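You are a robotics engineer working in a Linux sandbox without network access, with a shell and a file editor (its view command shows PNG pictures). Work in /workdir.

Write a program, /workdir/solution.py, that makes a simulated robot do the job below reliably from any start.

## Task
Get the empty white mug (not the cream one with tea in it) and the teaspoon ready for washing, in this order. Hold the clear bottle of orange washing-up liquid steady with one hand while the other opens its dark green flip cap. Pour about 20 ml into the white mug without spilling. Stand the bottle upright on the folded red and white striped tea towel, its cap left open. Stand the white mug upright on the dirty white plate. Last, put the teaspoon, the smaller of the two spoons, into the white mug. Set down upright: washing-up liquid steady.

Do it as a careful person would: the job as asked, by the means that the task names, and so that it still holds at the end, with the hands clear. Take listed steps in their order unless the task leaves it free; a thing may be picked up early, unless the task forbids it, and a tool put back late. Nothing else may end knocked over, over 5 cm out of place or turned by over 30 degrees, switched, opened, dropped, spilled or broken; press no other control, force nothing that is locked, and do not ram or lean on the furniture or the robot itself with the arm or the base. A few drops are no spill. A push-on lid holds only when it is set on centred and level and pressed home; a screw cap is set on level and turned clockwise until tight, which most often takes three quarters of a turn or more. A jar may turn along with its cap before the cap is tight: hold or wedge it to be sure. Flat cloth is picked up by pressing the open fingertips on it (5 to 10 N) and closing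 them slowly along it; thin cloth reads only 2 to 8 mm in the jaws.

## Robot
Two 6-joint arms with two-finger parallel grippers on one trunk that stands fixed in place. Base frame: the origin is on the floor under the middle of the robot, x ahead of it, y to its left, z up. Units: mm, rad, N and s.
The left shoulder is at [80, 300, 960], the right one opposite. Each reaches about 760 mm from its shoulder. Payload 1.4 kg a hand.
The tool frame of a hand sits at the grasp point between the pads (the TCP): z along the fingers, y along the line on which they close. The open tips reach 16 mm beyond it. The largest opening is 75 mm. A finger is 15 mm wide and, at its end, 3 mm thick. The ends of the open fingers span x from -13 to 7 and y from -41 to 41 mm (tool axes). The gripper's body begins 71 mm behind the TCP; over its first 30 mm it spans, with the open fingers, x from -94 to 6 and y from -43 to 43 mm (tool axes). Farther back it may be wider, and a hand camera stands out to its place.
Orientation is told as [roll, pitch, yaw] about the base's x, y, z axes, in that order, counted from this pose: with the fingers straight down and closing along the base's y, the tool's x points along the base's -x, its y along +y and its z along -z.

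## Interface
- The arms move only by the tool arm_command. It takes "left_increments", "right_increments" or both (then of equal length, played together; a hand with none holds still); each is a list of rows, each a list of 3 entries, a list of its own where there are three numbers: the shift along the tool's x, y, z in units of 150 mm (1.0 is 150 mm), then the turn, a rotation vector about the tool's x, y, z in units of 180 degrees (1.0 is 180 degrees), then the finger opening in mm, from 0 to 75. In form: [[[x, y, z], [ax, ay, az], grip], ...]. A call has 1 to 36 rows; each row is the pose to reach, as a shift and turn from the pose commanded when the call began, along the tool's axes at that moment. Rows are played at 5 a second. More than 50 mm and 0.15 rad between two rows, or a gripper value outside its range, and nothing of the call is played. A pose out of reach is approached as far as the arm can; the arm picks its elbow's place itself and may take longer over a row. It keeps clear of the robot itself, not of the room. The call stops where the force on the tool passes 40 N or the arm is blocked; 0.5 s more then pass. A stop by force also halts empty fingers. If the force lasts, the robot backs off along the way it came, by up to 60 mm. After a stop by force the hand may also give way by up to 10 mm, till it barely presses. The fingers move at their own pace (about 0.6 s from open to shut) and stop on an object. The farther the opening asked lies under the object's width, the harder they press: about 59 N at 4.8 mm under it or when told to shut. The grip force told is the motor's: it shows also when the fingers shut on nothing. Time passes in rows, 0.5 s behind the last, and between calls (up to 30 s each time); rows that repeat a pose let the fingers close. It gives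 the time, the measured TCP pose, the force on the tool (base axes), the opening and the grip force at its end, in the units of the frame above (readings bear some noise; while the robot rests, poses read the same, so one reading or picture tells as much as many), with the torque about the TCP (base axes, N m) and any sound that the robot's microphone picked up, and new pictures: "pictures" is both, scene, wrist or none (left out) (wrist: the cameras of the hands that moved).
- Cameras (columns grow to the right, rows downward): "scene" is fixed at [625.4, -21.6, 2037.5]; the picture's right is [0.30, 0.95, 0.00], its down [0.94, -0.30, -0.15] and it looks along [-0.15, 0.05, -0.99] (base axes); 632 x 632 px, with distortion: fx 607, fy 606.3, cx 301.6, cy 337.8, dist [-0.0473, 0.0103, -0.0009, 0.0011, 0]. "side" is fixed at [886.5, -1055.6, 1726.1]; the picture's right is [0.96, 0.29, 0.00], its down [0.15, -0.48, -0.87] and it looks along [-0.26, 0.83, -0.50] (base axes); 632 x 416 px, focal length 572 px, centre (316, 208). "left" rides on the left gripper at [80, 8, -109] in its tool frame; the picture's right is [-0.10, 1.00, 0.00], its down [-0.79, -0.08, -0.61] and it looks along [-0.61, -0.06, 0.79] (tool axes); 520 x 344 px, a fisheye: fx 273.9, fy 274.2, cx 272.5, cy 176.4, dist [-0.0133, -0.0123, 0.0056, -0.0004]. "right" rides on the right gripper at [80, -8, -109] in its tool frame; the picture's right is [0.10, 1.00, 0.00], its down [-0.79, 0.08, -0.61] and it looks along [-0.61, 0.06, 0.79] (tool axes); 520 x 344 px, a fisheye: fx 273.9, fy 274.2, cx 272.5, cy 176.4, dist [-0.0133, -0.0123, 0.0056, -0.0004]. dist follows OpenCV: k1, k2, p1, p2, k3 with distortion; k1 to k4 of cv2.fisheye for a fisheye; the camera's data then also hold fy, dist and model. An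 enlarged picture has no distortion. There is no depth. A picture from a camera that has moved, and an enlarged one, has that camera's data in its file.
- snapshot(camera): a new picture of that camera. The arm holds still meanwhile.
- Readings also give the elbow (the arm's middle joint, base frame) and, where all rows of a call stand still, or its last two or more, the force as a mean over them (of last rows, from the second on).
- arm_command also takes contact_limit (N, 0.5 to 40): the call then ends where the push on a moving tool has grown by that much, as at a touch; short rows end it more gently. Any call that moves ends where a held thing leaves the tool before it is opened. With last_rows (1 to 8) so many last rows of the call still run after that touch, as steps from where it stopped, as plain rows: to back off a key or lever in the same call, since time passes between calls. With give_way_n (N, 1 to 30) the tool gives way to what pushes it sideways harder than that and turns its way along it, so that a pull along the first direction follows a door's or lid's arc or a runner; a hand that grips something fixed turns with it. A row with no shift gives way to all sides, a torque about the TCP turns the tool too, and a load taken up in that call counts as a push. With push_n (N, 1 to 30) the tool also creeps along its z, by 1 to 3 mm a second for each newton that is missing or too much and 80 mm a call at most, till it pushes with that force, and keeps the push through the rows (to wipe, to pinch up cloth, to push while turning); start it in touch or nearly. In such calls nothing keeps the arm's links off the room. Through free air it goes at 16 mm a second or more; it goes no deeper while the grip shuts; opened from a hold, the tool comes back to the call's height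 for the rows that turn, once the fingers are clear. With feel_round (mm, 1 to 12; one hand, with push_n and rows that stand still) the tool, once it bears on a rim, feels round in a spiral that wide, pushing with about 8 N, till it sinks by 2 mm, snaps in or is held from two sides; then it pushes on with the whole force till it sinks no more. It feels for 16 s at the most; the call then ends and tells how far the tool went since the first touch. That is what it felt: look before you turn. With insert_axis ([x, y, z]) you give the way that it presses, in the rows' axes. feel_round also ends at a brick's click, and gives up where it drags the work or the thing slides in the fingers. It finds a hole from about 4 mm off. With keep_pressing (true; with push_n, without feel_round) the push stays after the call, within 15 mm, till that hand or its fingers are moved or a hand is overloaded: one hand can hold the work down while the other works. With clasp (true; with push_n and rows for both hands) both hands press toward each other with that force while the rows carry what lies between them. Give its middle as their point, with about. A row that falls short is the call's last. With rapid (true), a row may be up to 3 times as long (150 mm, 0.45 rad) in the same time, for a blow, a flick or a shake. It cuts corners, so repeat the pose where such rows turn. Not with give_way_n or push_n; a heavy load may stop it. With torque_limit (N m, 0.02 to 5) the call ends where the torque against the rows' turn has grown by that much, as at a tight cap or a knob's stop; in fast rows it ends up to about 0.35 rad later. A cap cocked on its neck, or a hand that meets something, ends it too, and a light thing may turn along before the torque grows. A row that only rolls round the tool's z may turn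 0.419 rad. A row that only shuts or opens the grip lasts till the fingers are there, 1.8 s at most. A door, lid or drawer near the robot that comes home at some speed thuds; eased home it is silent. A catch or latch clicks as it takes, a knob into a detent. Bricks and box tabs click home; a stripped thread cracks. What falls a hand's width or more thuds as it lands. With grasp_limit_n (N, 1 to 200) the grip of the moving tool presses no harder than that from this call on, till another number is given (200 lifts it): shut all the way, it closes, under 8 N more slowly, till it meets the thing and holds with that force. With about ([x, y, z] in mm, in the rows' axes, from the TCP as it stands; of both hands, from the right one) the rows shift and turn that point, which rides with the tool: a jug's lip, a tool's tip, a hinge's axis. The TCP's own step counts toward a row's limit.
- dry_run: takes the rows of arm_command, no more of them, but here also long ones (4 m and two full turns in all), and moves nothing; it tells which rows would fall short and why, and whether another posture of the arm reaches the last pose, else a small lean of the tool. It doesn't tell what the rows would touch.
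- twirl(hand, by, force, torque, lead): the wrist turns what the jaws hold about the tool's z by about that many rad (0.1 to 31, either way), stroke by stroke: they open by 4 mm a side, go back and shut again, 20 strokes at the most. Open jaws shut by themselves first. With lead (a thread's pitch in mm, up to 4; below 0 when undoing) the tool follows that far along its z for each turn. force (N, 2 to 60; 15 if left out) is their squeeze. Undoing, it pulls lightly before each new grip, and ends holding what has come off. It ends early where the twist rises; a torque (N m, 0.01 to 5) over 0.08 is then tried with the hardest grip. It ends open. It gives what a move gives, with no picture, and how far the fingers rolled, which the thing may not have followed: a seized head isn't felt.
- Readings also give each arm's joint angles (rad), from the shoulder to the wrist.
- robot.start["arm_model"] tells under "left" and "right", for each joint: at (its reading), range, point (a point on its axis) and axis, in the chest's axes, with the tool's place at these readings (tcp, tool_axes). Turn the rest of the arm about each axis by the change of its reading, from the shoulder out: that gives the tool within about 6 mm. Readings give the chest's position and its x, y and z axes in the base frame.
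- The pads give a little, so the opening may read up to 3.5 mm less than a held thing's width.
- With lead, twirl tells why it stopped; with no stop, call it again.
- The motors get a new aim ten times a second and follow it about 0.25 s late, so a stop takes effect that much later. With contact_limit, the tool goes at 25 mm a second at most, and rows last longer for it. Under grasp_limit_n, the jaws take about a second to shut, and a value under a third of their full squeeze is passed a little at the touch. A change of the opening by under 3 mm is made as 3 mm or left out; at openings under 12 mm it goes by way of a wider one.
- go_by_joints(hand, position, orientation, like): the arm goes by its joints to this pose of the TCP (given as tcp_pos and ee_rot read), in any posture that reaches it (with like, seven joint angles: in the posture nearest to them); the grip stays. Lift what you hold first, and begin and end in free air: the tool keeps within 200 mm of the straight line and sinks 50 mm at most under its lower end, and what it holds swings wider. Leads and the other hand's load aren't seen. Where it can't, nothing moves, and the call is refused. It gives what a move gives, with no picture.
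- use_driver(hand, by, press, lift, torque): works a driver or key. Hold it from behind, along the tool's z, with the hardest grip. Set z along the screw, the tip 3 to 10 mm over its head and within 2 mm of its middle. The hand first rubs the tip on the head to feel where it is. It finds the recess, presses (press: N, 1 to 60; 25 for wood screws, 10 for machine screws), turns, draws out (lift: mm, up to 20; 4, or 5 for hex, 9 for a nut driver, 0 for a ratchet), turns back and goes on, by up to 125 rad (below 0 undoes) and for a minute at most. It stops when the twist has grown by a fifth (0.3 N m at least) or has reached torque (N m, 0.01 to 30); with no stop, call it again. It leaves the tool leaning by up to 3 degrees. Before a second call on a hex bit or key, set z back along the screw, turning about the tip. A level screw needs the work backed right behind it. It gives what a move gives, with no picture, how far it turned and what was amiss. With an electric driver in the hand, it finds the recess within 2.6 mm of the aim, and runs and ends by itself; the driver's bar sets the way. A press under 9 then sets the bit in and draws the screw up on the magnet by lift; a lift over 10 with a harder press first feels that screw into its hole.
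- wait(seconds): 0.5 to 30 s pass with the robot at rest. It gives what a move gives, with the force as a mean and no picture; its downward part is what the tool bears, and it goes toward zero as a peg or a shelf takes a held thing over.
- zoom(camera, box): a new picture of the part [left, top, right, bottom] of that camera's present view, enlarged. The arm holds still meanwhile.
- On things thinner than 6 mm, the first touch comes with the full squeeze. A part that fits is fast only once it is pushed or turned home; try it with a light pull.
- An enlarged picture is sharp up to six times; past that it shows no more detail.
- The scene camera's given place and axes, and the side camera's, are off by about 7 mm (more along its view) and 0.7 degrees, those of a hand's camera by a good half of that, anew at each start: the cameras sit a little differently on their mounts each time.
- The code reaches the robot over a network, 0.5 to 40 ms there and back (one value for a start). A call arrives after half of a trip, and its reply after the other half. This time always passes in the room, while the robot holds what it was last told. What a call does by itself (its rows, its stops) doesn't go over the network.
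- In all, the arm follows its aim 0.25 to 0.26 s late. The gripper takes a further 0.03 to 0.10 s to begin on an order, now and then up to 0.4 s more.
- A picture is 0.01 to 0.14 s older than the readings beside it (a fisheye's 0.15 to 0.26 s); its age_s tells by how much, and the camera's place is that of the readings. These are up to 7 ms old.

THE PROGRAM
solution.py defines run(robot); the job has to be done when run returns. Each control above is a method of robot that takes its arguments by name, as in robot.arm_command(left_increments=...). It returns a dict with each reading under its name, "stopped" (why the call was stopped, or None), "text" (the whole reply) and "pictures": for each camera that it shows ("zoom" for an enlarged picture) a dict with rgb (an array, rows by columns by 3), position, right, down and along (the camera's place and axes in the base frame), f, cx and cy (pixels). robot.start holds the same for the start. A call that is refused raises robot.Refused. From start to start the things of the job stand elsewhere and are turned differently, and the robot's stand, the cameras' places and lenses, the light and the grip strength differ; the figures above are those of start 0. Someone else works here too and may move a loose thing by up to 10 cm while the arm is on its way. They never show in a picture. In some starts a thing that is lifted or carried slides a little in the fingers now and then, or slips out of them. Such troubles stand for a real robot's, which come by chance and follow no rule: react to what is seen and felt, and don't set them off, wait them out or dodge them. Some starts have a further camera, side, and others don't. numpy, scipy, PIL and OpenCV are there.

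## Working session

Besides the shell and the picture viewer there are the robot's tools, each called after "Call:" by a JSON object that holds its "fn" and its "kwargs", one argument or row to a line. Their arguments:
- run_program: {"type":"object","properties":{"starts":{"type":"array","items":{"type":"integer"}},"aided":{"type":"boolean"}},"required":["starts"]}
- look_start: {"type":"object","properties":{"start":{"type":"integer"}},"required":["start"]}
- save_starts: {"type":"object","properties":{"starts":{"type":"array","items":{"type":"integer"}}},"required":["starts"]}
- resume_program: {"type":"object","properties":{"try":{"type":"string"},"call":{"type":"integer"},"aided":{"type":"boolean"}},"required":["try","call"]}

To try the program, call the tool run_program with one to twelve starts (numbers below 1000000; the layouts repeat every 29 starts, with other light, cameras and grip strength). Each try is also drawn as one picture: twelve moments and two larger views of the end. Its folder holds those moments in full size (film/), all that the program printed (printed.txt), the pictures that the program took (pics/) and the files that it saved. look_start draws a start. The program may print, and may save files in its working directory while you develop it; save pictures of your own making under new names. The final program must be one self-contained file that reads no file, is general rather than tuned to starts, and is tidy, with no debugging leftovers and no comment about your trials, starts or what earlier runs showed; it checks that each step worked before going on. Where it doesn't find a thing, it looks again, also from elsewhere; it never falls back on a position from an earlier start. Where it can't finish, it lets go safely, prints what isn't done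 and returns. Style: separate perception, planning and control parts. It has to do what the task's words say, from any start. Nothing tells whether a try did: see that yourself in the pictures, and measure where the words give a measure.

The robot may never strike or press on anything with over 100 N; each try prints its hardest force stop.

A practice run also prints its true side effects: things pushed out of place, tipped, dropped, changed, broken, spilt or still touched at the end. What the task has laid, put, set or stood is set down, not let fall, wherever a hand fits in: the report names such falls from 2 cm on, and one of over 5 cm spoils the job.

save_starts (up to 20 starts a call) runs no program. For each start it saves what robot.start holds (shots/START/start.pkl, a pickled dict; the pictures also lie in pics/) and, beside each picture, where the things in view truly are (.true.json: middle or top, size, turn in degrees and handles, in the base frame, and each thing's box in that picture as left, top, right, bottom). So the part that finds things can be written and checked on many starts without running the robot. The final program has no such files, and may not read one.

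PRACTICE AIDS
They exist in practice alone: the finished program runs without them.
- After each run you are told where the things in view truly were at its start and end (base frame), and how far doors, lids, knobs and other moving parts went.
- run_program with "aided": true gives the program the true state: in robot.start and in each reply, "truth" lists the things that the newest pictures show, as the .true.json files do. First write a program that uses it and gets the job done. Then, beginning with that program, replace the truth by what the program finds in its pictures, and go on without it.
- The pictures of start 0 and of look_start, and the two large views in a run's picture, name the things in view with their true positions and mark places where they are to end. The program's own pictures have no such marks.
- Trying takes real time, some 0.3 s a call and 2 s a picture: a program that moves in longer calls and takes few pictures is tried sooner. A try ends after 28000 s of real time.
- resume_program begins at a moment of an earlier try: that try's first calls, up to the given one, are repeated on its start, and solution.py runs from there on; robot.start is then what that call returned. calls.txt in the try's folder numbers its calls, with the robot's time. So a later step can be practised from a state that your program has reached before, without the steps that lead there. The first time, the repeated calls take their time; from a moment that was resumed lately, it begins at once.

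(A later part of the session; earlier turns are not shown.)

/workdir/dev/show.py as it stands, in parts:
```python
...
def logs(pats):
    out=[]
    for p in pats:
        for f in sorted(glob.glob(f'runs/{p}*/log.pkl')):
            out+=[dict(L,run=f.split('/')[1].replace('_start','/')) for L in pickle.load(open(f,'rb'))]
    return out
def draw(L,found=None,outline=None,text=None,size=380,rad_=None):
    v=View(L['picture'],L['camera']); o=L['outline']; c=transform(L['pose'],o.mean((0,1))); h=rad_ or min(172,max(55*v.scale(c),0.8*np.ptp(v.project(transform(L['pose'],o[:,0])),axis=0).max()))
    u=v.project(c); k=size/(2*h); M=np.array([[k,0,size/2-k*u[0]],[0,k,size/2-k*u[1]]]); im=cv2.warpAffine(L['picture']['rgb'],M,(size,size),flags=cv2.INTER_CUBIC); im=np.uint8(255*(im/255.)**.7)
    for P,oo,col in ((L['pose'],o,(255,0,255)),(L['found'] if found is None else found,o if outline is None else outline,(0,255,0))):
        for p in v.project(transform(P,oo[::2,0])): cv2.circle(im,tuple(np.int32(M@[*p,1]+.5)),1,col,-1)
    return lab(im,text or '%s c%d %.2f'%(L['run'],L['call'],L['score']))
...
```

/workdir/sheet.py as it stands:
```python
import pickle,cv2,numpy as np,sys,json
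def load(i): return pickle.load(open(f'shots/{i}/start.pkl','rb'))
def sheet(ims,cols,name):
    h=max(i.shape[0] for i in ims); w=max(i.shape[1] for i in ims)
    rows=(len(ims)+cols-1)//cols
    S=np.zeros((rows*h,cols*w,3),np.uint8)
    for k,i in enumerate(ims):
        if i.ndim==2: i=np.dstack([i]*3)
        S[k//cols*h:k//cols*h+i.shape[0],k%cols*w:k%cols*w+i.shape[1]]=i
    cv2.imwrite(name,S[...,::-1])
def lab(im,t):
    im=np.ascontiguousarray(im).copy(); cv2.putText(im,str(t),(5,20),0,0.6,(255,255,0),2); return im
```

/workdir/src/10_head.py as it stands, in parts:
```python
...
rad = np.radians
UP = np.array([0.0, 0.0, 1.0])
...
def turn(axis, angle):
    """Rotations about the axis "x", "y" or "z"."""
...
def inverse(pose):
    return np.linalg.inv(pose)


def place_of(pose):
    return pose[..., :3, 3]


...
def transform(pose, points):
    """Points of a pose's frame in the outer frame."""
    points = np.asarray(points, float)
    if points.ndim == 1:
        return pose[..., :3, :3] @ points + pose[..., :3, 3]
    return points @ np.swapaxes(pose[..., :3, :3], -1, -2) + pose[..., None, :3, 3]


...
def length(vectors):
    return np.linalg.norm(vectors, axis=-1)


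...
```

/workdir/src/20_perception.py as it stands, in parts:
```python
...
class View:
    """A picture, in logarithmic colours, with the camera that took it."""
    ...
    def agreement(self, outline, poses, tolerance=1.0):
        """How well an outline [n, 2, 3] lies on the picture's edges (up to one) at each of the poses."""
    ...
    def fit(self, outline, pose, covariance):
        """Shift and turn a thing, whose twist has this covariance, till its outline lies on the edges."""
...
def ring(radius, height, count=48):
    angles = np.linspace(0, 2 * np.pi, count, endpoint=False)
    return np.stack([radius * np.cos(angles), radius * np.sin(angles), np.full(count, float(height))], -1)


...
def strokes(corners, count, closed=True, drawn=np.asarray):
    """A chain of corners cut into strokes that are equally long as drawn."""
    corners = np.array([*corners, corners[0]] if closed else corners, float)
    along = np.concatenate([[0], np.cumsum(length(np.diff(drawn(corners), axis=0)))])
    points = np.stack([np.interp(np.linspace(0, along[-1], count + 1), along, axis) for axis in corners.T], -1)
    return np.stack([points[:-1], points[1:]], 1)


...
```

Call:
{"fn": "run_program", "kwargs": {
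  "starts": [0,4,9,14,16],
  "aided": true
}}

```text
start 0: the program ran to its end; ended at 71 s after 51 calls; force stops 0; side effects: none; picture: runs/026_start0/film.png
truly, at the start (base frame, mm): washing-up liquid bottle middle [597.0, 171.0, 1007.0], turned -101.0 degrees; flip lid middle [596.0, 171.0, 1118.0], turned to -0.0 degrees (shut 0.0, open 150.0); mug middle [479.0, 218.0, 947.0], turned 23.0 degrees; folded tea towel middle [761.0, 1.0, 908.0], turned 43.0 degrees; side plate middle [517.0, -78.0, 910.0], turned 10.0 degrees; teaspoon middle [453.0, -276.0, 907.0], turned -167.0 degrees; cutlery drawer middle [609.0, 150.0, 754.0], slid to 0.0 (shut 0.0, open 400.0); tumbler middle [600.0, -570.0, 946.0], turned -90.0 degrees; food cupboard door middle [424.0, -351.0, 503.0], turned to 0.0 degrees (shut 0.0, open 100.0); utensil drawer middle [608.0, 150.0, 600.0], slid to 0.0 (shut 0.0, open 400.0); mug middle [740.0, -370.0, 947.0], turned -125.0 degrees
truly, at the end (base frame, mm): washing-up liquid bottle middle [597.0, 171.0, 1007.0], turned -101.0 degrees; flip lid middle [596.0, 171.0, 1118.0], turned to -0.0 degrees (shut 0.0, open 150.0); mug middle [479.0, 218.0, 947.0], turned 23.0 degrees; folded tea towel middle [761.0, 1.0, 908.0], turned 43.0 degrees; side plate middle [517.0, -78.0, 910.0], turned 10.0 degrees; teaspoon middle [453.0, -276.0, 907.0], turned -167.0 degrees; cutlery drawer middle [609.0, 150.0, 754.0], slid to 0.0 (shut 0.0, open 400.0)
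truly, parts that move: flip lid turns from 0 (shut) to 150 (open) degrees: -0 at the start, -0 to -0 on the way, -0 at the end; cutlery drawer slides from 0 (shut) to 400 (open) mm: 0 at the start, 0 to 0 on the way, 0 at the end; food cupboard door turns from 0 (shut) to 100 (open) degrees: 0 at the start, 0 to 0 on the way, 0 at the end; utensil drawer slides from 0 (shut) to 400 (open) mm: 0 at the start, 0 to 0 on the way, 0 at the end
[11 18s] sight left mug 0.84 [-10.5  -2.4   1.4] [-2.5  0.6  1.8] sd [25.4 24.9 13.3] chi 1
[15 24s] sight right plate 0.95 [-6.1  0.7  5.8] [-2.4 -0.4  0.5] sd [18.4 18.4 14.8] chi 3
[19 31s] sight right bottle 0.29 [ 0.8 -9.8 -1.1] [-0.9 -1.5  4.2] sd [6.3 5.4 4.8] chi 3
[19 31s] the right hand does not see the bottle where it was
[22 34s] sight right bottle 0.42 [ -1.8 -15.6  -5.8] [-1.3 -1.7  0. ] sd [7.1 6.3 6. ] chi 6
[29 41s] sight right bottle 0.49 [1.7 1.5 1.2] [-0.  -1.1 -4. ] sd [4.5 4.6 4.6] chi 2
[35 52s] sight left bottle 0.53 [-5.8  7.8 -1. ] [-2.6  1.9 -2.3] sd [5.3 5.7 4.8] chi 7
[38 54s] sight left cap 0.50 [ 2.9 -4.1 -1. ] [ 1.5 -2.1  1.5] sd [4.7 5.  3.7] chi 2
[42 58s] sight left cap 0.44 [ 0.9 -2.7  0.2] [ 1.4 -2.4 -1.1] sd [4.2 4.7 3.5] chi 2
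[48 68s] sight right bottle 0.46 [-0.9  4.  -2.4] [0.8 0.2 3.8] sd [4.4 6.7 5. ] chi 1
[51 71s] sight right cap 0.53 [-6.  -2.4 -0.4] [0.3 0.4 3.1] sd [4.8 5.3 5.5] chi 0
[51 71s] the right hand cannot reach along its way
[51 71s] [array([ 0.3, -0.3,  0.2,  0.1,  1.9, -2.9]), array([ 0.4,  0.5,  0.2, -0.9,  0.9,  3.5])] [12.1 -7.4  0. ] [13.  -2.8 -9.9]

start 4: the program ran to its end; ended at 74 s after 56 calls; force stops 0; side effects: none; picture: runs/026_start4/film.png
truly, at the start (base frame, mm): washing-up liquid bottle middle [531.0, 158.0, 1007.0], turned 2.0 degrees; flip lid middle [531.0, 157.0, 1118.0], turned to -0.0 degrees (shut 0.0, open 150.0); mug middle [545.0, 373.0, 947.0], turned -22.0 degrees; folded tea towel middle [763.0, 23.0, 908.0], turned 99.0 degrees; side plate middle [497.0, -109.0, 910.0], turned 167.0 degrees; teaspoon middle [476.0, -344.0, 907.0], turned 144.0 degrees; cutlery drawer middle [609.0, 150.0, 754.0], slid to 0.0 (shut 0.0, open 400.0); tumbler middle [600.0, -570.0, 946.0], turned -90.0 degrees; food cupboard door middle [424.0, -351.0, 503.0], turned to 0.0 degrees (shut 0.0, open 100.0); utensil drawer middle [608.0, 150.0, 600.0], slid to 0.0 (shut 0.0, open 400.0); mug middle [740.0, -370.0, 947.0], turned -125.0 degrees
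truly, at the end (base frame, mm): washing-up liquid bottle middle [531.0, 158.0, 1007.0], turned 2.0 degrees; flip lid middle [531.0, 157.0, 1118.0], turned to -0.0 degrees (shut 0.0, open 150.0); mug middle [545.0, 373.0, 947.0], turned -22.0 degrees; folded tea towel middle [763.0, 23.0, 908.0], turned 99.0 degrees; side plate middle [497.0, -109.0, 910.0], turned 167.0 degrees; teaspoon middle [476.0, -344.0, 907.0], turned 144.0 degrees
truly, parts that move: flip lid turns from 0 (shut) to 150 (open) degrees: -0 at the start, -0 to -0 on the way, -0 at the end; cutlery drawer slides from 0 (shut) to 400 (open) mm: 0 at the start, 0 to 0 on the way, 0 at the end; food cupboard door turns from 0 (shut) to 100 (open) degrees: 0 at the start, 0 to 0 on the way, 0 at the end; utensil drawer slides from 0 (shut) to 400 (open) mm: 0 at the start, 0 to 0 on the way, 0 at the end
[11 18s] sight left mug 0.81 [-30.6  -1.9   1.3] [ 1.9  0.9 -0.1] sd [25.4 25.2 14.2] chi 2
[15 24s] sight right plate 0.96 [-7.8  6.7 10.9] [-0.8 -2.6  0.6] sd [18.4 18.7 13.9] chi 4
[19 29s] sight left bottle 0.44 [ 8.  -3.4  2.3] [-1.1  0.  -0.9] sd [5.6 5.5 5.2] chi 3
[22 32s] sight left bottle 0.54 [-1.6  1.  -2. ] [-0.3 -0.   1.1] sd [6.  4.9 3.8] chi 0
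[26 36s] sight left bottle 0.61 [-1.9 -0.2 -1.9] [0.7 0.1 0.2] sd [4.4 4.5 3.9] chi 1
[32 45s] sight left bottle 0.42 [-2.  -0.1  1.8] [0.7 0.2 1.9] sd [4.3 5.4 4.7] chi 1
[35 48s] sight left cap 0.45 [ 3.9  2.6 -0.1] [-0.7 -0.3 -2.5] sd [3.9 4.4 3.9] chi 1
[39 51s] sight left cap 0.46 [7.2 0.5 5.4] [-0.5 -0.6 -2.4] sd [3.9 4.3 3.7] chi 3
[45 61s] sight right bottle 0.38 [-6.1  2.1  5.2] [-1.3 -1.1  2.3] sd [5.8 5.4 4.5] chi 4
[48 64s] sight right cap 0.34 [ 2.2 -3.  -3.3] [ 0.7  0.6 -1.2] sd [5.  4.7 4. ] chi 2
[54 69s] sight right cap 0.44 [6.1 2.5 4.7] [ 1.8 -0.4 -3.5] sd [4.6 4.5 3.9] chi 2
[56 74s] [array([-0.1, -0.4,  0.4,  1.1, -0.7,  0.5]), array([-0.7,  1.2,  0.4,  1. , -0.4,  3.3])] [32.6  3.2  0. ] [ 33.2   5.1 -10. ]

start 9: the program ran to its end; ended at 78 s after 57 calls; force stops 0; side effects: none; picture: runs/026_start9/film.png
truly, at the start (base frame, mm): washing-up liquid bottle middle [500.0, 98.0, 1007.0], turned 26.0 degrees; flip lid middle [501.0, 97.0, 1118.0], turned to -0.0 degrees (shut 0.0, open 150.0); mug middle [531.0, 391.0, 947.0], turned 112.0 degrees; folded tea towel middle [770.0, 70.0, 908.0], turned -90.0 degrees; side plate middle [580.0, -70.0, 910.0], turned -90.0 degrees; teaspoon middle [502.0, -249.0, 907.0], turned 150.0 degrees; cutlery drawer middle [659.0, 200.0, 754.0], slid to 0.0 (shut 0.0, open 400.0); tumbler middle [650.0, -520.0, 946.0], turned -90.0 degrees; food cupboard door middle [474.0, -301.0, 503.0], turned to 0.0 degrees (shut 0.0, open 100.0); utensil drawer middle [658.0, 200.0, 600.0], slid to 0.0 (shut 0.0, open 400.0); mug middle [790.0, -320.0, 947.0], turned -125.0 degrees; spoon middle [805.0, 385.0, 909.0], turned -16.0 degrees
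truly, at the end (base frame, mm): washing-up liquid bottle middle [500.0, 98.0, 1007.0], turned 26.0 degrees; flip lid middle [501.0, 97.0, 1118.0], turned to -0.0 degrees (shut 0.0, open 150.0); mug middle [531.0, 391.0, 947.0], turned 112.0 degrees; folded tea towel middle [770.0, 70.0, 908.0], turned -90.0 degrees; side plate middle [580.0, -70.0, 910.0], turned -90.0 degrees; teaspoon middle [502.0, -249.0, 907.0], turned 150.0 degrees
truly, parts that move: flip lid turns from 0 (shut) to 150 (open) degrees: -0 at the start, -0 to -0 on the way, -0 at the end; cutlery drawer slides from 0 (shut) to 400 (open) mm: 0 at the start, 0 to 0 on the way, 0 at the end; food cupboard door turns from 0 (shut) to 100 (open) degrees: 0 at the start, 0 to 0 on the way, 0 at the end; utensil drawer slides from 0 (shut) to 400 (open) mm: 0 at the start, 0 to 0 on the way, 0 at the end
[11 17s] sight left mug 0.88 [-7.9 13.6  7.1] [ 0.6 -1.4  0.5] sd [25.4 25.1 14. ] chi 1
[15 23s] sight right plate 0.86 [ 2.3 22.  28.3] [ 1.5 -6.9 -0.4] sd [17.5 18.7 16.5] chi 14
[19 30s] sight right bottle 0.38 [ 3.5 -1.4  4.3] [-0.  -0.5 -2.8] sd [5.3 5.3 4.6] chi 2
[22 34s] sight right bottle 0.63 [-4.6 -6.4 -2.7] [ 0.6  0.4 -0.9] sd [5. 5. 4.] chi 3
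[27 38s] sight right bottle 0.64 [-0.8 -0.7 -1.3] [0.6 0.4 1.5] sd [4.3 4.3 4.1] chi 1
[33 48s] sight left bottle 0.40 [ 5.7 12.  -3.2] [4.5 0.5 0.7] sd [5.7 5.5 4.7] chi 8
[36 51s] sight left cap 0.51 [ 2.4  1.2 -1.6] [-0.  -0.7  3.8] sd [5.2 4.8 3.5] chi 1
[41 56s] sight left cap 0.52 [4.2 0.1 2.9] [ 0.1  0.6 -1.9] sd [4.6 4.5 3.4] chi 1
[47 65s] sight right bottle 0.35 [0.7 3.  3. ] [-0.5 -0.8 -1.1] sd [4.6 5.1 4.9] chi 1
[50 68s] sight right cap 0.41 [ 4.9  1.  -0.5] [-0.2  0.3 -2.2] sd [4.1 4.4 4.1] chi 1
[55 72s] sight right cap 0.49 [4.5 0.3 1.4] [-0.8  0.1 -0.6] sd [4.1 4.3 3.9] chi 1
[57 78s] [array([ 0.6, -0.3,  0.4,  2.3, -0.6,  3.8]), array([-1.7,  1.7, -0.2,  5.2, -1.6,  1.5])] [24.2 -7.6  0. ] [  9.9 -16.4 -10.1]

start 14: the program ran to its end; ended at 76 s after 59 calls; force stops 0; side effects: none; picture: runs/026_start14/film.png
truly, at the start (base frame, mm): washing-up liquid bottle middle [520.0, -44.0, 1007.0], turned -134.0 degrees; flip lid middle [519.0, -43.0, 1118.0], turned to -0.0 degrees (shut 0.0, open 150.0); mug middle [485.0, 294.0, 947.0], turned -163.0 degrees; folded tea towel middle [777.0, -106.0, 908.0], turned -33.0 degrees; side plate middle [530.0, -220.0, 910.0], turned -90.0 degrees; teaspoon middle [467.0, -366.0, 907.0], turned 173.0 degrees; cutlery drawer middle [609.0, 50.0, 754.0], slid to 0.0 (shut 0.0, open 400.0); food cupboard door middle [424.0, -451.0, 503.0], turned to 0.0 degrees (shut 0.0, open 100.0)
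truly, at the end (base frame, mm): washing-up liquid bottle middle [520.0, -44.0, 1007.0], turned -134.0 degrees; flip lid middle [519.0, -43.0, 1118.0], turned to -0.0 degrees (shut 0.0, open 150.0); mug middle [485.0, 294.0, 947.0], turned -163.0 degrees; folded tea towel middle [777.0, -106.0, 908.0], turned -33.0 degrees; side plate middle [530.0, -220.0, 910.0], turned -90.0 degrees; teaspoon middle [467.0, -366.0, 907.0], turned 173.0 degrees
truly, parts that move: flip lid turns from 0 (shut) to 150 (open) degrees: -0 at the start, -0 to -0 on the way, -0 at the end; cutlery drawer slides from 0 (shut) to 400 (open) mm: 0 at the start, 0 to 0 on the way, 0 at the end; food cupboard door turns from 0 (shut) to 100 (open) degrees: 0 at the start, 0 to 0 on the way, 0 at the end
[11 18s] sight left mug 0.91 [ 0.7 -6.9 -0.6] [ 0.6 -0.   0.9] sd [25.4 24.9 13.5] chi 0
[15 23s] sight right plate 0.92 [-4.2 -2.7 -3.8] [-0.3  1.  -2.5] sd [18.4 18.2 14.1] chi 0
[19 29s] sight right bottle 0.29 [ 3.4  0.  -4.4] [-0.8 -0.1  0.3] sd [5.6 5.  4.7] chi 0
[19 29s] the right hand does not see the bottle where it was
[22 32s] sight right bottle 0.55 [10.6  3.  -2.4] [-0.9  0.1 -2.1] sd [6.7 5.5 5.4] chi 3
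[27 36s] sight right bottle 0.52 [-1.6 -1.6 -2.1] [ 0.6  1.2 -0.4] sd [4.4 4.5 4.1] chi 2
[33 46s] sight left bottle 0.54 [ 2.8 -6.   2. ] [-1.6 -0.  -2.1] sd [6.4 6.1 4.8] chi 3
[36 50s] sight left cap 0.49 [-8.5  4.2 -2.6] [-0.3 -0.   2. ] sd [5.1 4.8 3.7] chi 3
[42 55s] sight left cap 0.48 [0.3 0.  0.5] [-0.4 -0.3  1.2] sd [4.5 4.6 3.6] chi 0
[48 64s] sight right bottle 0.33 [-3.8 -0.5  0.9] [-0.4  0.  -0.7] sd [4.8 4.9 4.9] chi 1
[51 67s] sight right cap 0.43 [ 2.9 -1.2  1. ] [-0.6  0.1 -0.4] sd [4.1 4.3 4. ] chi 1
[57 72s] sight right cap 0.44 [3.6 4.9 4.2] [ 1.  -0.5 -0.5] sd [4.  4.2 3.8] chi 2
[59 76s] [array([-0.4,  0.1, -0.3,  0.3,  0.1, -0.4]), array([ 0.5, -0.5,  0.7, -1.7, -0.6, -0.1])] [-3.3  2.1  0. ] [  0.3   8.3 -10. ]

start 16: the program ran to its end; ended at 73 s after 56 calls; force stops 0; side effects: none; picture: runs/026_start16/film.png
truly, at the start (base frame, mm): washing-up liquid bottle middle [453.0, 53.0, 1007.0], turned -107.0 degrees; flip lid middle [452.0, 53.0, 1118.0], turned to -0.0 degrees (shut 0.0, open 150.0); mug middle [495.0, 346.0, 947.0], turned 25.0 degrees; folded tea towel middle [753.0, -2.0, 908.0], turned -33.0 degrees; side plate middle [530.0, -120.0, 910.0], turned -90.0 degrees; teaspoon middle [598.0, -341.0, 907.0], turned 68.0 degrees; cutlery drawer middle [609.0, 150.0, 754.0], slid to 0.0 (shut 0.0, open 400.0); tumbler middle [600.0, -570.0, 946.0], turned -90.0 degrees; food cupboard door middle [424.0, -351.0, 503.0], turned to 0.0 degrees (shut 0.0, open 100.0); utensil drawer middle [608.0, 150.0, 600.0], slid to 0.0 (shut 0.0, open 400.0); mug middle [740.0, -370.0, 947.0], turned -125.0 degrees
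truly, at the end (base frame, mm): washing-up liquid bottle middle [453.0, 53.0, 1007.0], turned -107.0 degrees; flip lid middle [452.0, 53.0, 1118.0], turned to -0.0 degrees (shut 0.0, open 150.0); mug middle [495.0, 346.0, 947.0], turned 25.0 degrees; folded tea towel middle [753.0, -2.0, 908.0], turned -33.0 degrees; side plate middle [530.0, -120.0, 910.0], turned -90.0 degrees; teaspoon middle [598.0, -341.0, 907.0], turned 68.0 degrees
truly, parts that move: flip lid turns from 0 (shut) to 150 (open) degrees: -0 at the start, -0 to -0 on the way, -0 at the end; cutlery drawer slides from 0 (shut) to 400 (open) mm: 0 at the start, 0 to 0 on the way, 0 at the end; food cupboard door turns from 0 (shut) to 100 (open) degrees: 0 at the start, 0 to 0 on the way, 0 at the end; utensil drawer slides from 0 (shut) to 400 (open) mm: 0 at the start, 0 to 0 on the way, 0 at the end
[11 17s] sight left mug 0.90 [ 9.5  1.3 10.7] [ 0.5 -2.6 -0.4] sd [25.5 24.8 13.2] chi 1
[15 23s] sight right plate 0.95 [ 1.4 -1.8  1. ] [-1.1 -0.2 -0.4] sd [18.2 18.2 14.4] chi 0
[19 29s] sight right bottle 0.48 [ 9.5 10.7 -0.8] [-1.2 -1.3 -5.1] sd [5.8 4.9 4.7] chi 12
[22 32s] sight right bottle 0.60 [ -2.4 -11.4  -3.1] [0.1 0.3 0.4] sd [5.1 4.9 3.7] chi 4
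[26 36s] sight right bottle 0.68 [-1.9 -0.9 -1.6] [ 0.  -0.1 -1.1] sd [4.3 4.3 3.8] chi 0
[32 46s] sight left bottle 0.48 [ 0.5 -5.9 -1. ] [ 1.  -1.6  2.3] sd [6.5 4.7 4.7] chi 4
[35 49s] sight left cap 0.54 [-1.7  0.4  0.9] [ 0.4 -2.1  2.1] sd [4.9 4.7 3.4] chi 1
[38 51s] sight left cap 0.48 [ 0.8 -2.4  0.6] [-0.2 -1.5 -2. ] sd [4.3 4.5 3.3] chi 1
[44 61s] sight right bottle 0.43 [-1.5  6.2  1.4] [-0.1 -0.3  0.2] sd [5.2 4.3 4.3] chi 1
[47 63s] sight right cap 0.45 [1.7 5.9 2.4] [ 0.8 -0.2 -0.9] sd [4.3 4.  3.8] chi 1
[54 69s] sight right cap 0.46 [2.1 4.5 3.7] [ 1.   0.9 -0.4] sd [4.2 4.1 3.6] chi 2
[56 73s] [array([-1.1,  0.5,  0.2,  2.5,  0.5,  2.2]), array([ 0.1, -0.1, -0. ,  0.9, -1.7,  0.9])] [ 2.4 -6.1  0. ] [ -0.6   1.4 -10. ]
```

```bash
cd /workdir && export PYTHONPATH=$PYTHONPATH:.; sed -i 's/h=rad_ or min(172,max/h=rad_ or min(v.size[1]\/2,max/; s/max(55\*v.scale(c)/max(30*v.scale(c)/' dev/show.py; python3 dev/show.py cap 026
```

```text
(no output)
```

View /workdir/view/a.png

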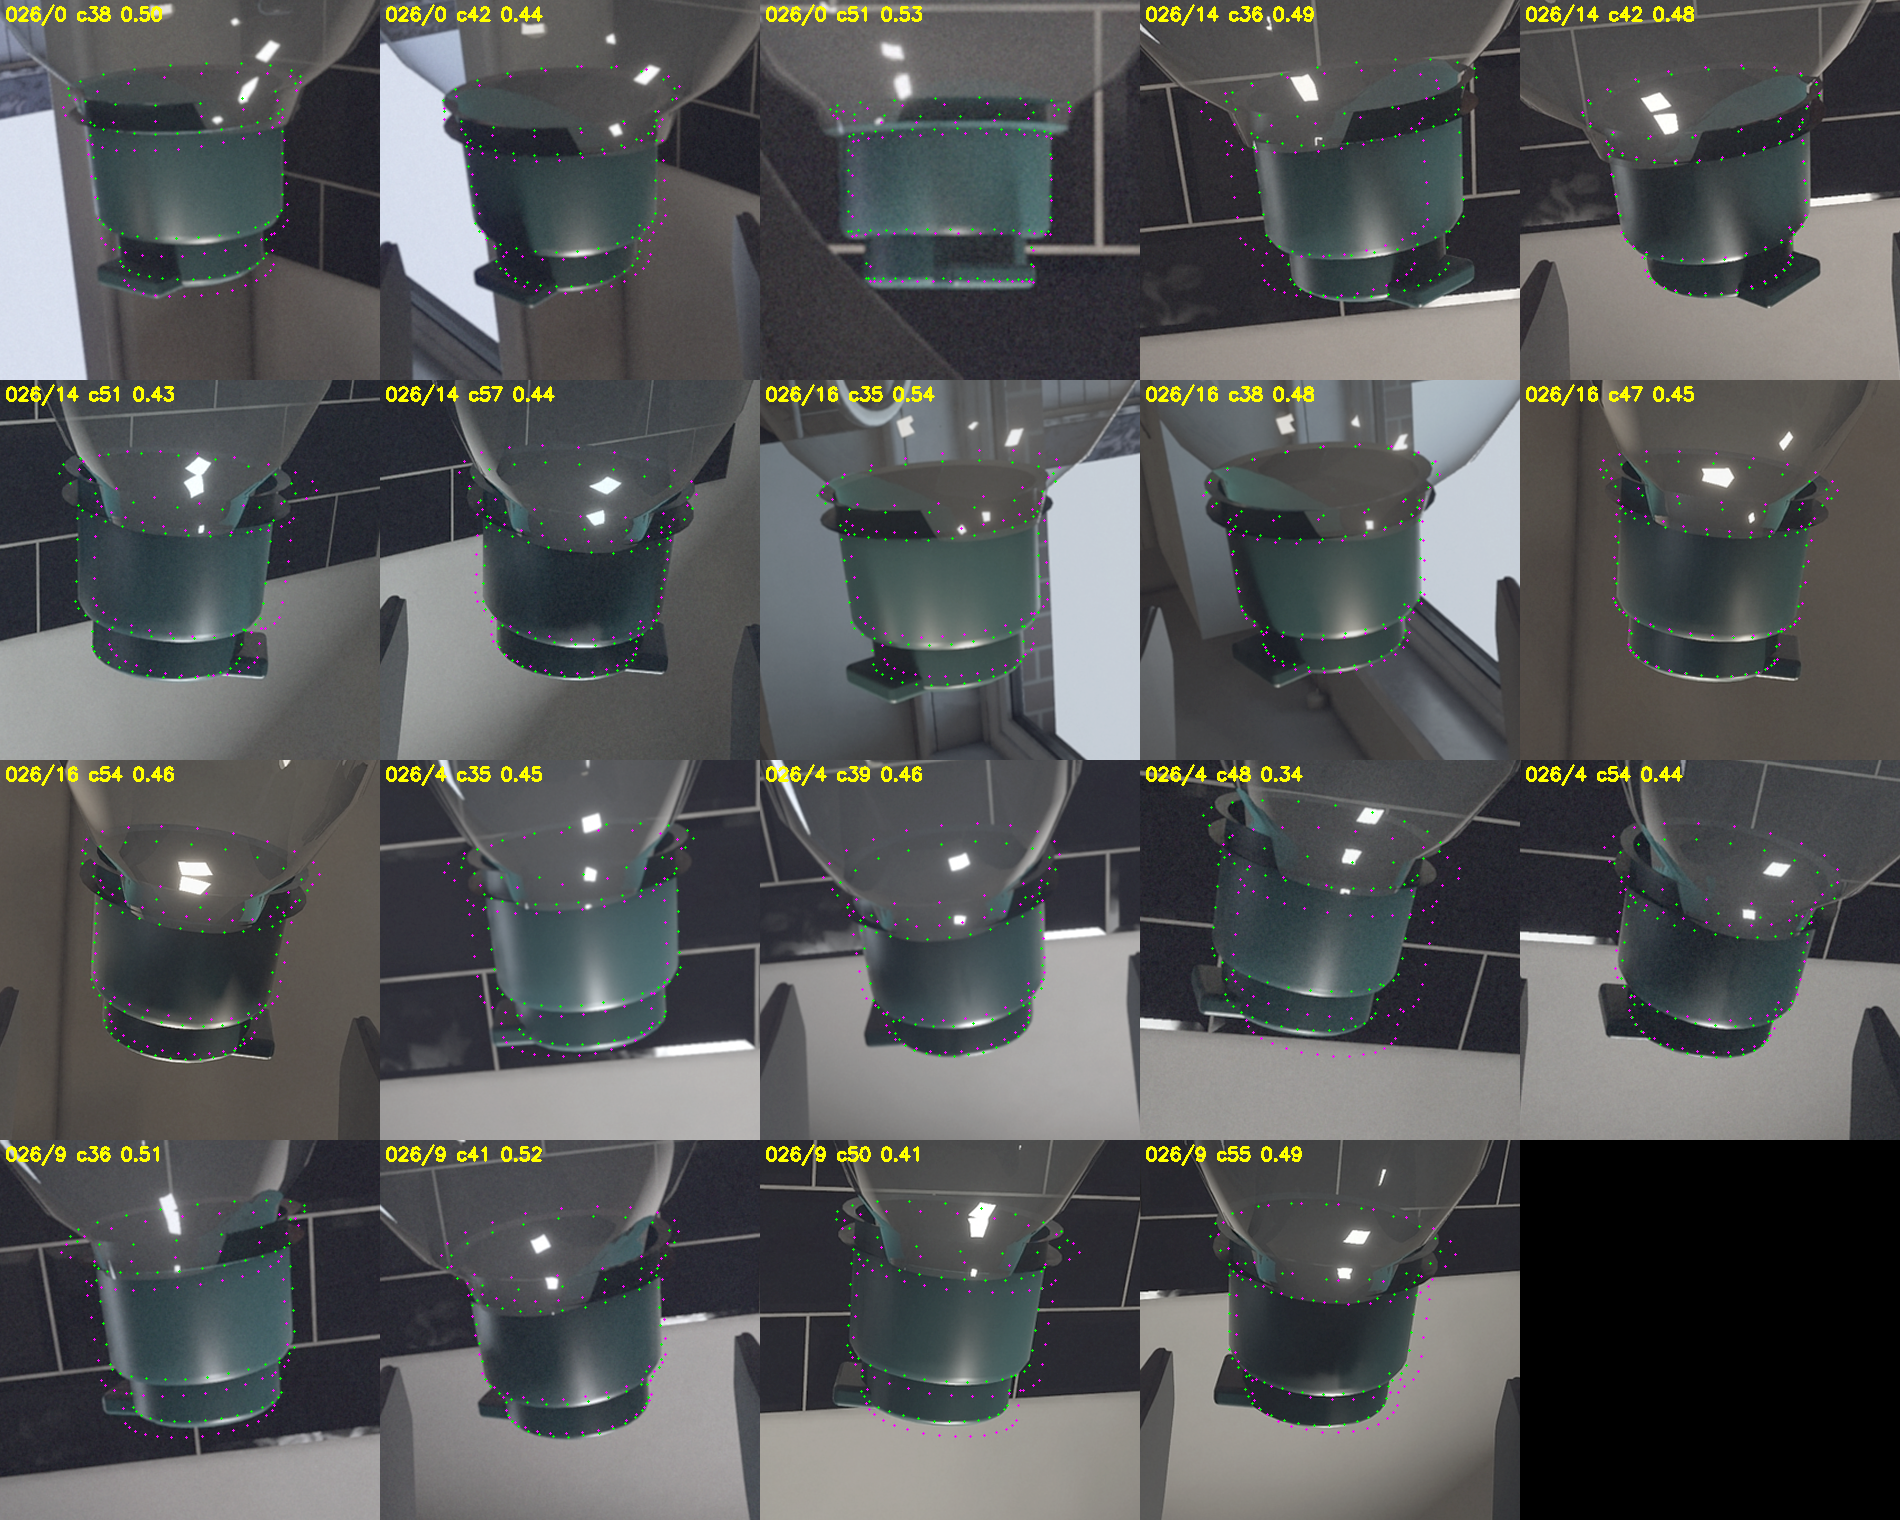

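```bash
cd /workdir && export PYTHONPATH=$PYTHONPATH:.; cat > /tmp/g.py <<'EOF'
from dev.show import *
np.set_printoptions(precision=2,suppress=True,linewidth=200)
Ls=[L for L in logs(['026']) if L['name']=='cap']; V=[View(L['picture'],L['camera']) for L in Ls]; P=[L['found'] for L in Ls]
def O(v,p,x):
    eye=transform(inverse(p),place_of(v.camera)); F=turn('z',np.arctan2(eye[1],eye[0])-rad(82.5)); arc=lambda r,z:transform(F,ring(r,z)[:23])
    foot,top=arc(x[0],x[1]),arc(x[2],x[3]); lid=arc(x[4],x[5])
    return [strokes(np.vstack([foot,top[::-1]]),72),strokes([lid[0]-4*UP,*lid,lid[-1]-4*UP],36,closed=False),strokes(ring(x[6],x[7]),36),strokes(ring(x[8],x[9])[[0]].tolist()+ring(x[8],x[9]).tolist(),36)]
X=np.array([15.3,198,15.3,213.5,12.5,221,17.5,193.5,18,198.]); idx=[[0,1,2,3],[4,5],[6,7],[8,9]]
rng=np.random.default_rng(0)
for it,tol in enumerate((4,3,2,1.5,1.5)):
    for k in range(4):
        f=lambda x:np.mean([v.agreement(O(v,p,x)[k],p,tol) for v,p in zip(V,P)]); best=f(X)
        for j in range(50):
            x=X.copy(); x[idx[k]]+=rng.normal(size=len(idx[k]))*(rng.random(len(idx[k]))<.6)*tol/6; s=f(x)
            if s>best: best,X=s,x
        print(round(best,2),end=' ')
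    S=[v.fit(np.vstack(O(v,p,X)[:3]),L['pose'],L['args'][0]) for v,p,L in zip(V,P,Ls)]; P=[s.pose for s in S]
    d=[(s.twist[:3]@(s.centre-place_of(v.camera))/length(s.centre-place_of(v.camera)),length(s.centre-place_of(v.camera))) for s,v in zip(S,V)]; d=np.array(d)
    print(X,np.mean([s.score for s in S]),'depth far/near',d[d[:,1]>155,0].mean(),d[d[:,1]<155,0].mean())
sheet([draw(L) for L in logs(['026']) if L['name']=='bottle' or L['name']=='plate' and L['score']<.9],6,'view/a.png')
EOF
python3 /tmp/g.py; sed -i 's/size=380/size=316/' dev/show.py; python3 /tmp/g.py >/dev/null
```

```text
0.39 0.43 0.1 0.11 [ 15.45 198.21  14.62 213.82  12.04 221.66  15.78 192.77  15.26 198.07] 0.5255959967385463 depth far/near 0.987286816924884 2.9035666730613876
0.45 0.5 0.19 0.13 [ 15.33 197.87  14.6  213.88  12.04 221.55  15.78 192.66  15.38 197.66] 0.5309165479896352 depth far/near 1.252230697585156 2.2599563868603565
0.51 0.6 0.23 0.15 [ 15.33 197.87  14.48 213.9   11.92 221.56  15.72 192.66  15.45 197.55] 0.5252291812472666 depth far/near 1.0495976088647192 1.9641509624575484
0.54 0.62 0.25 0.15 [ 15.33 197.79  14.46 213.9   11.89 221.54  15.66 192.66  15.43 197.63] 0.5319955397620191 depth far/near 0.757584256587785 1.8125684006661291
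0.54 0.63 0.27 0.17 [ 15.33 197.79  14.46 213.9   11.83 221.54  15.66 192.69  15.47 197.64] 0.5306985476407129 depth far/near 0.5801120111455306 1.6281146593044162
```

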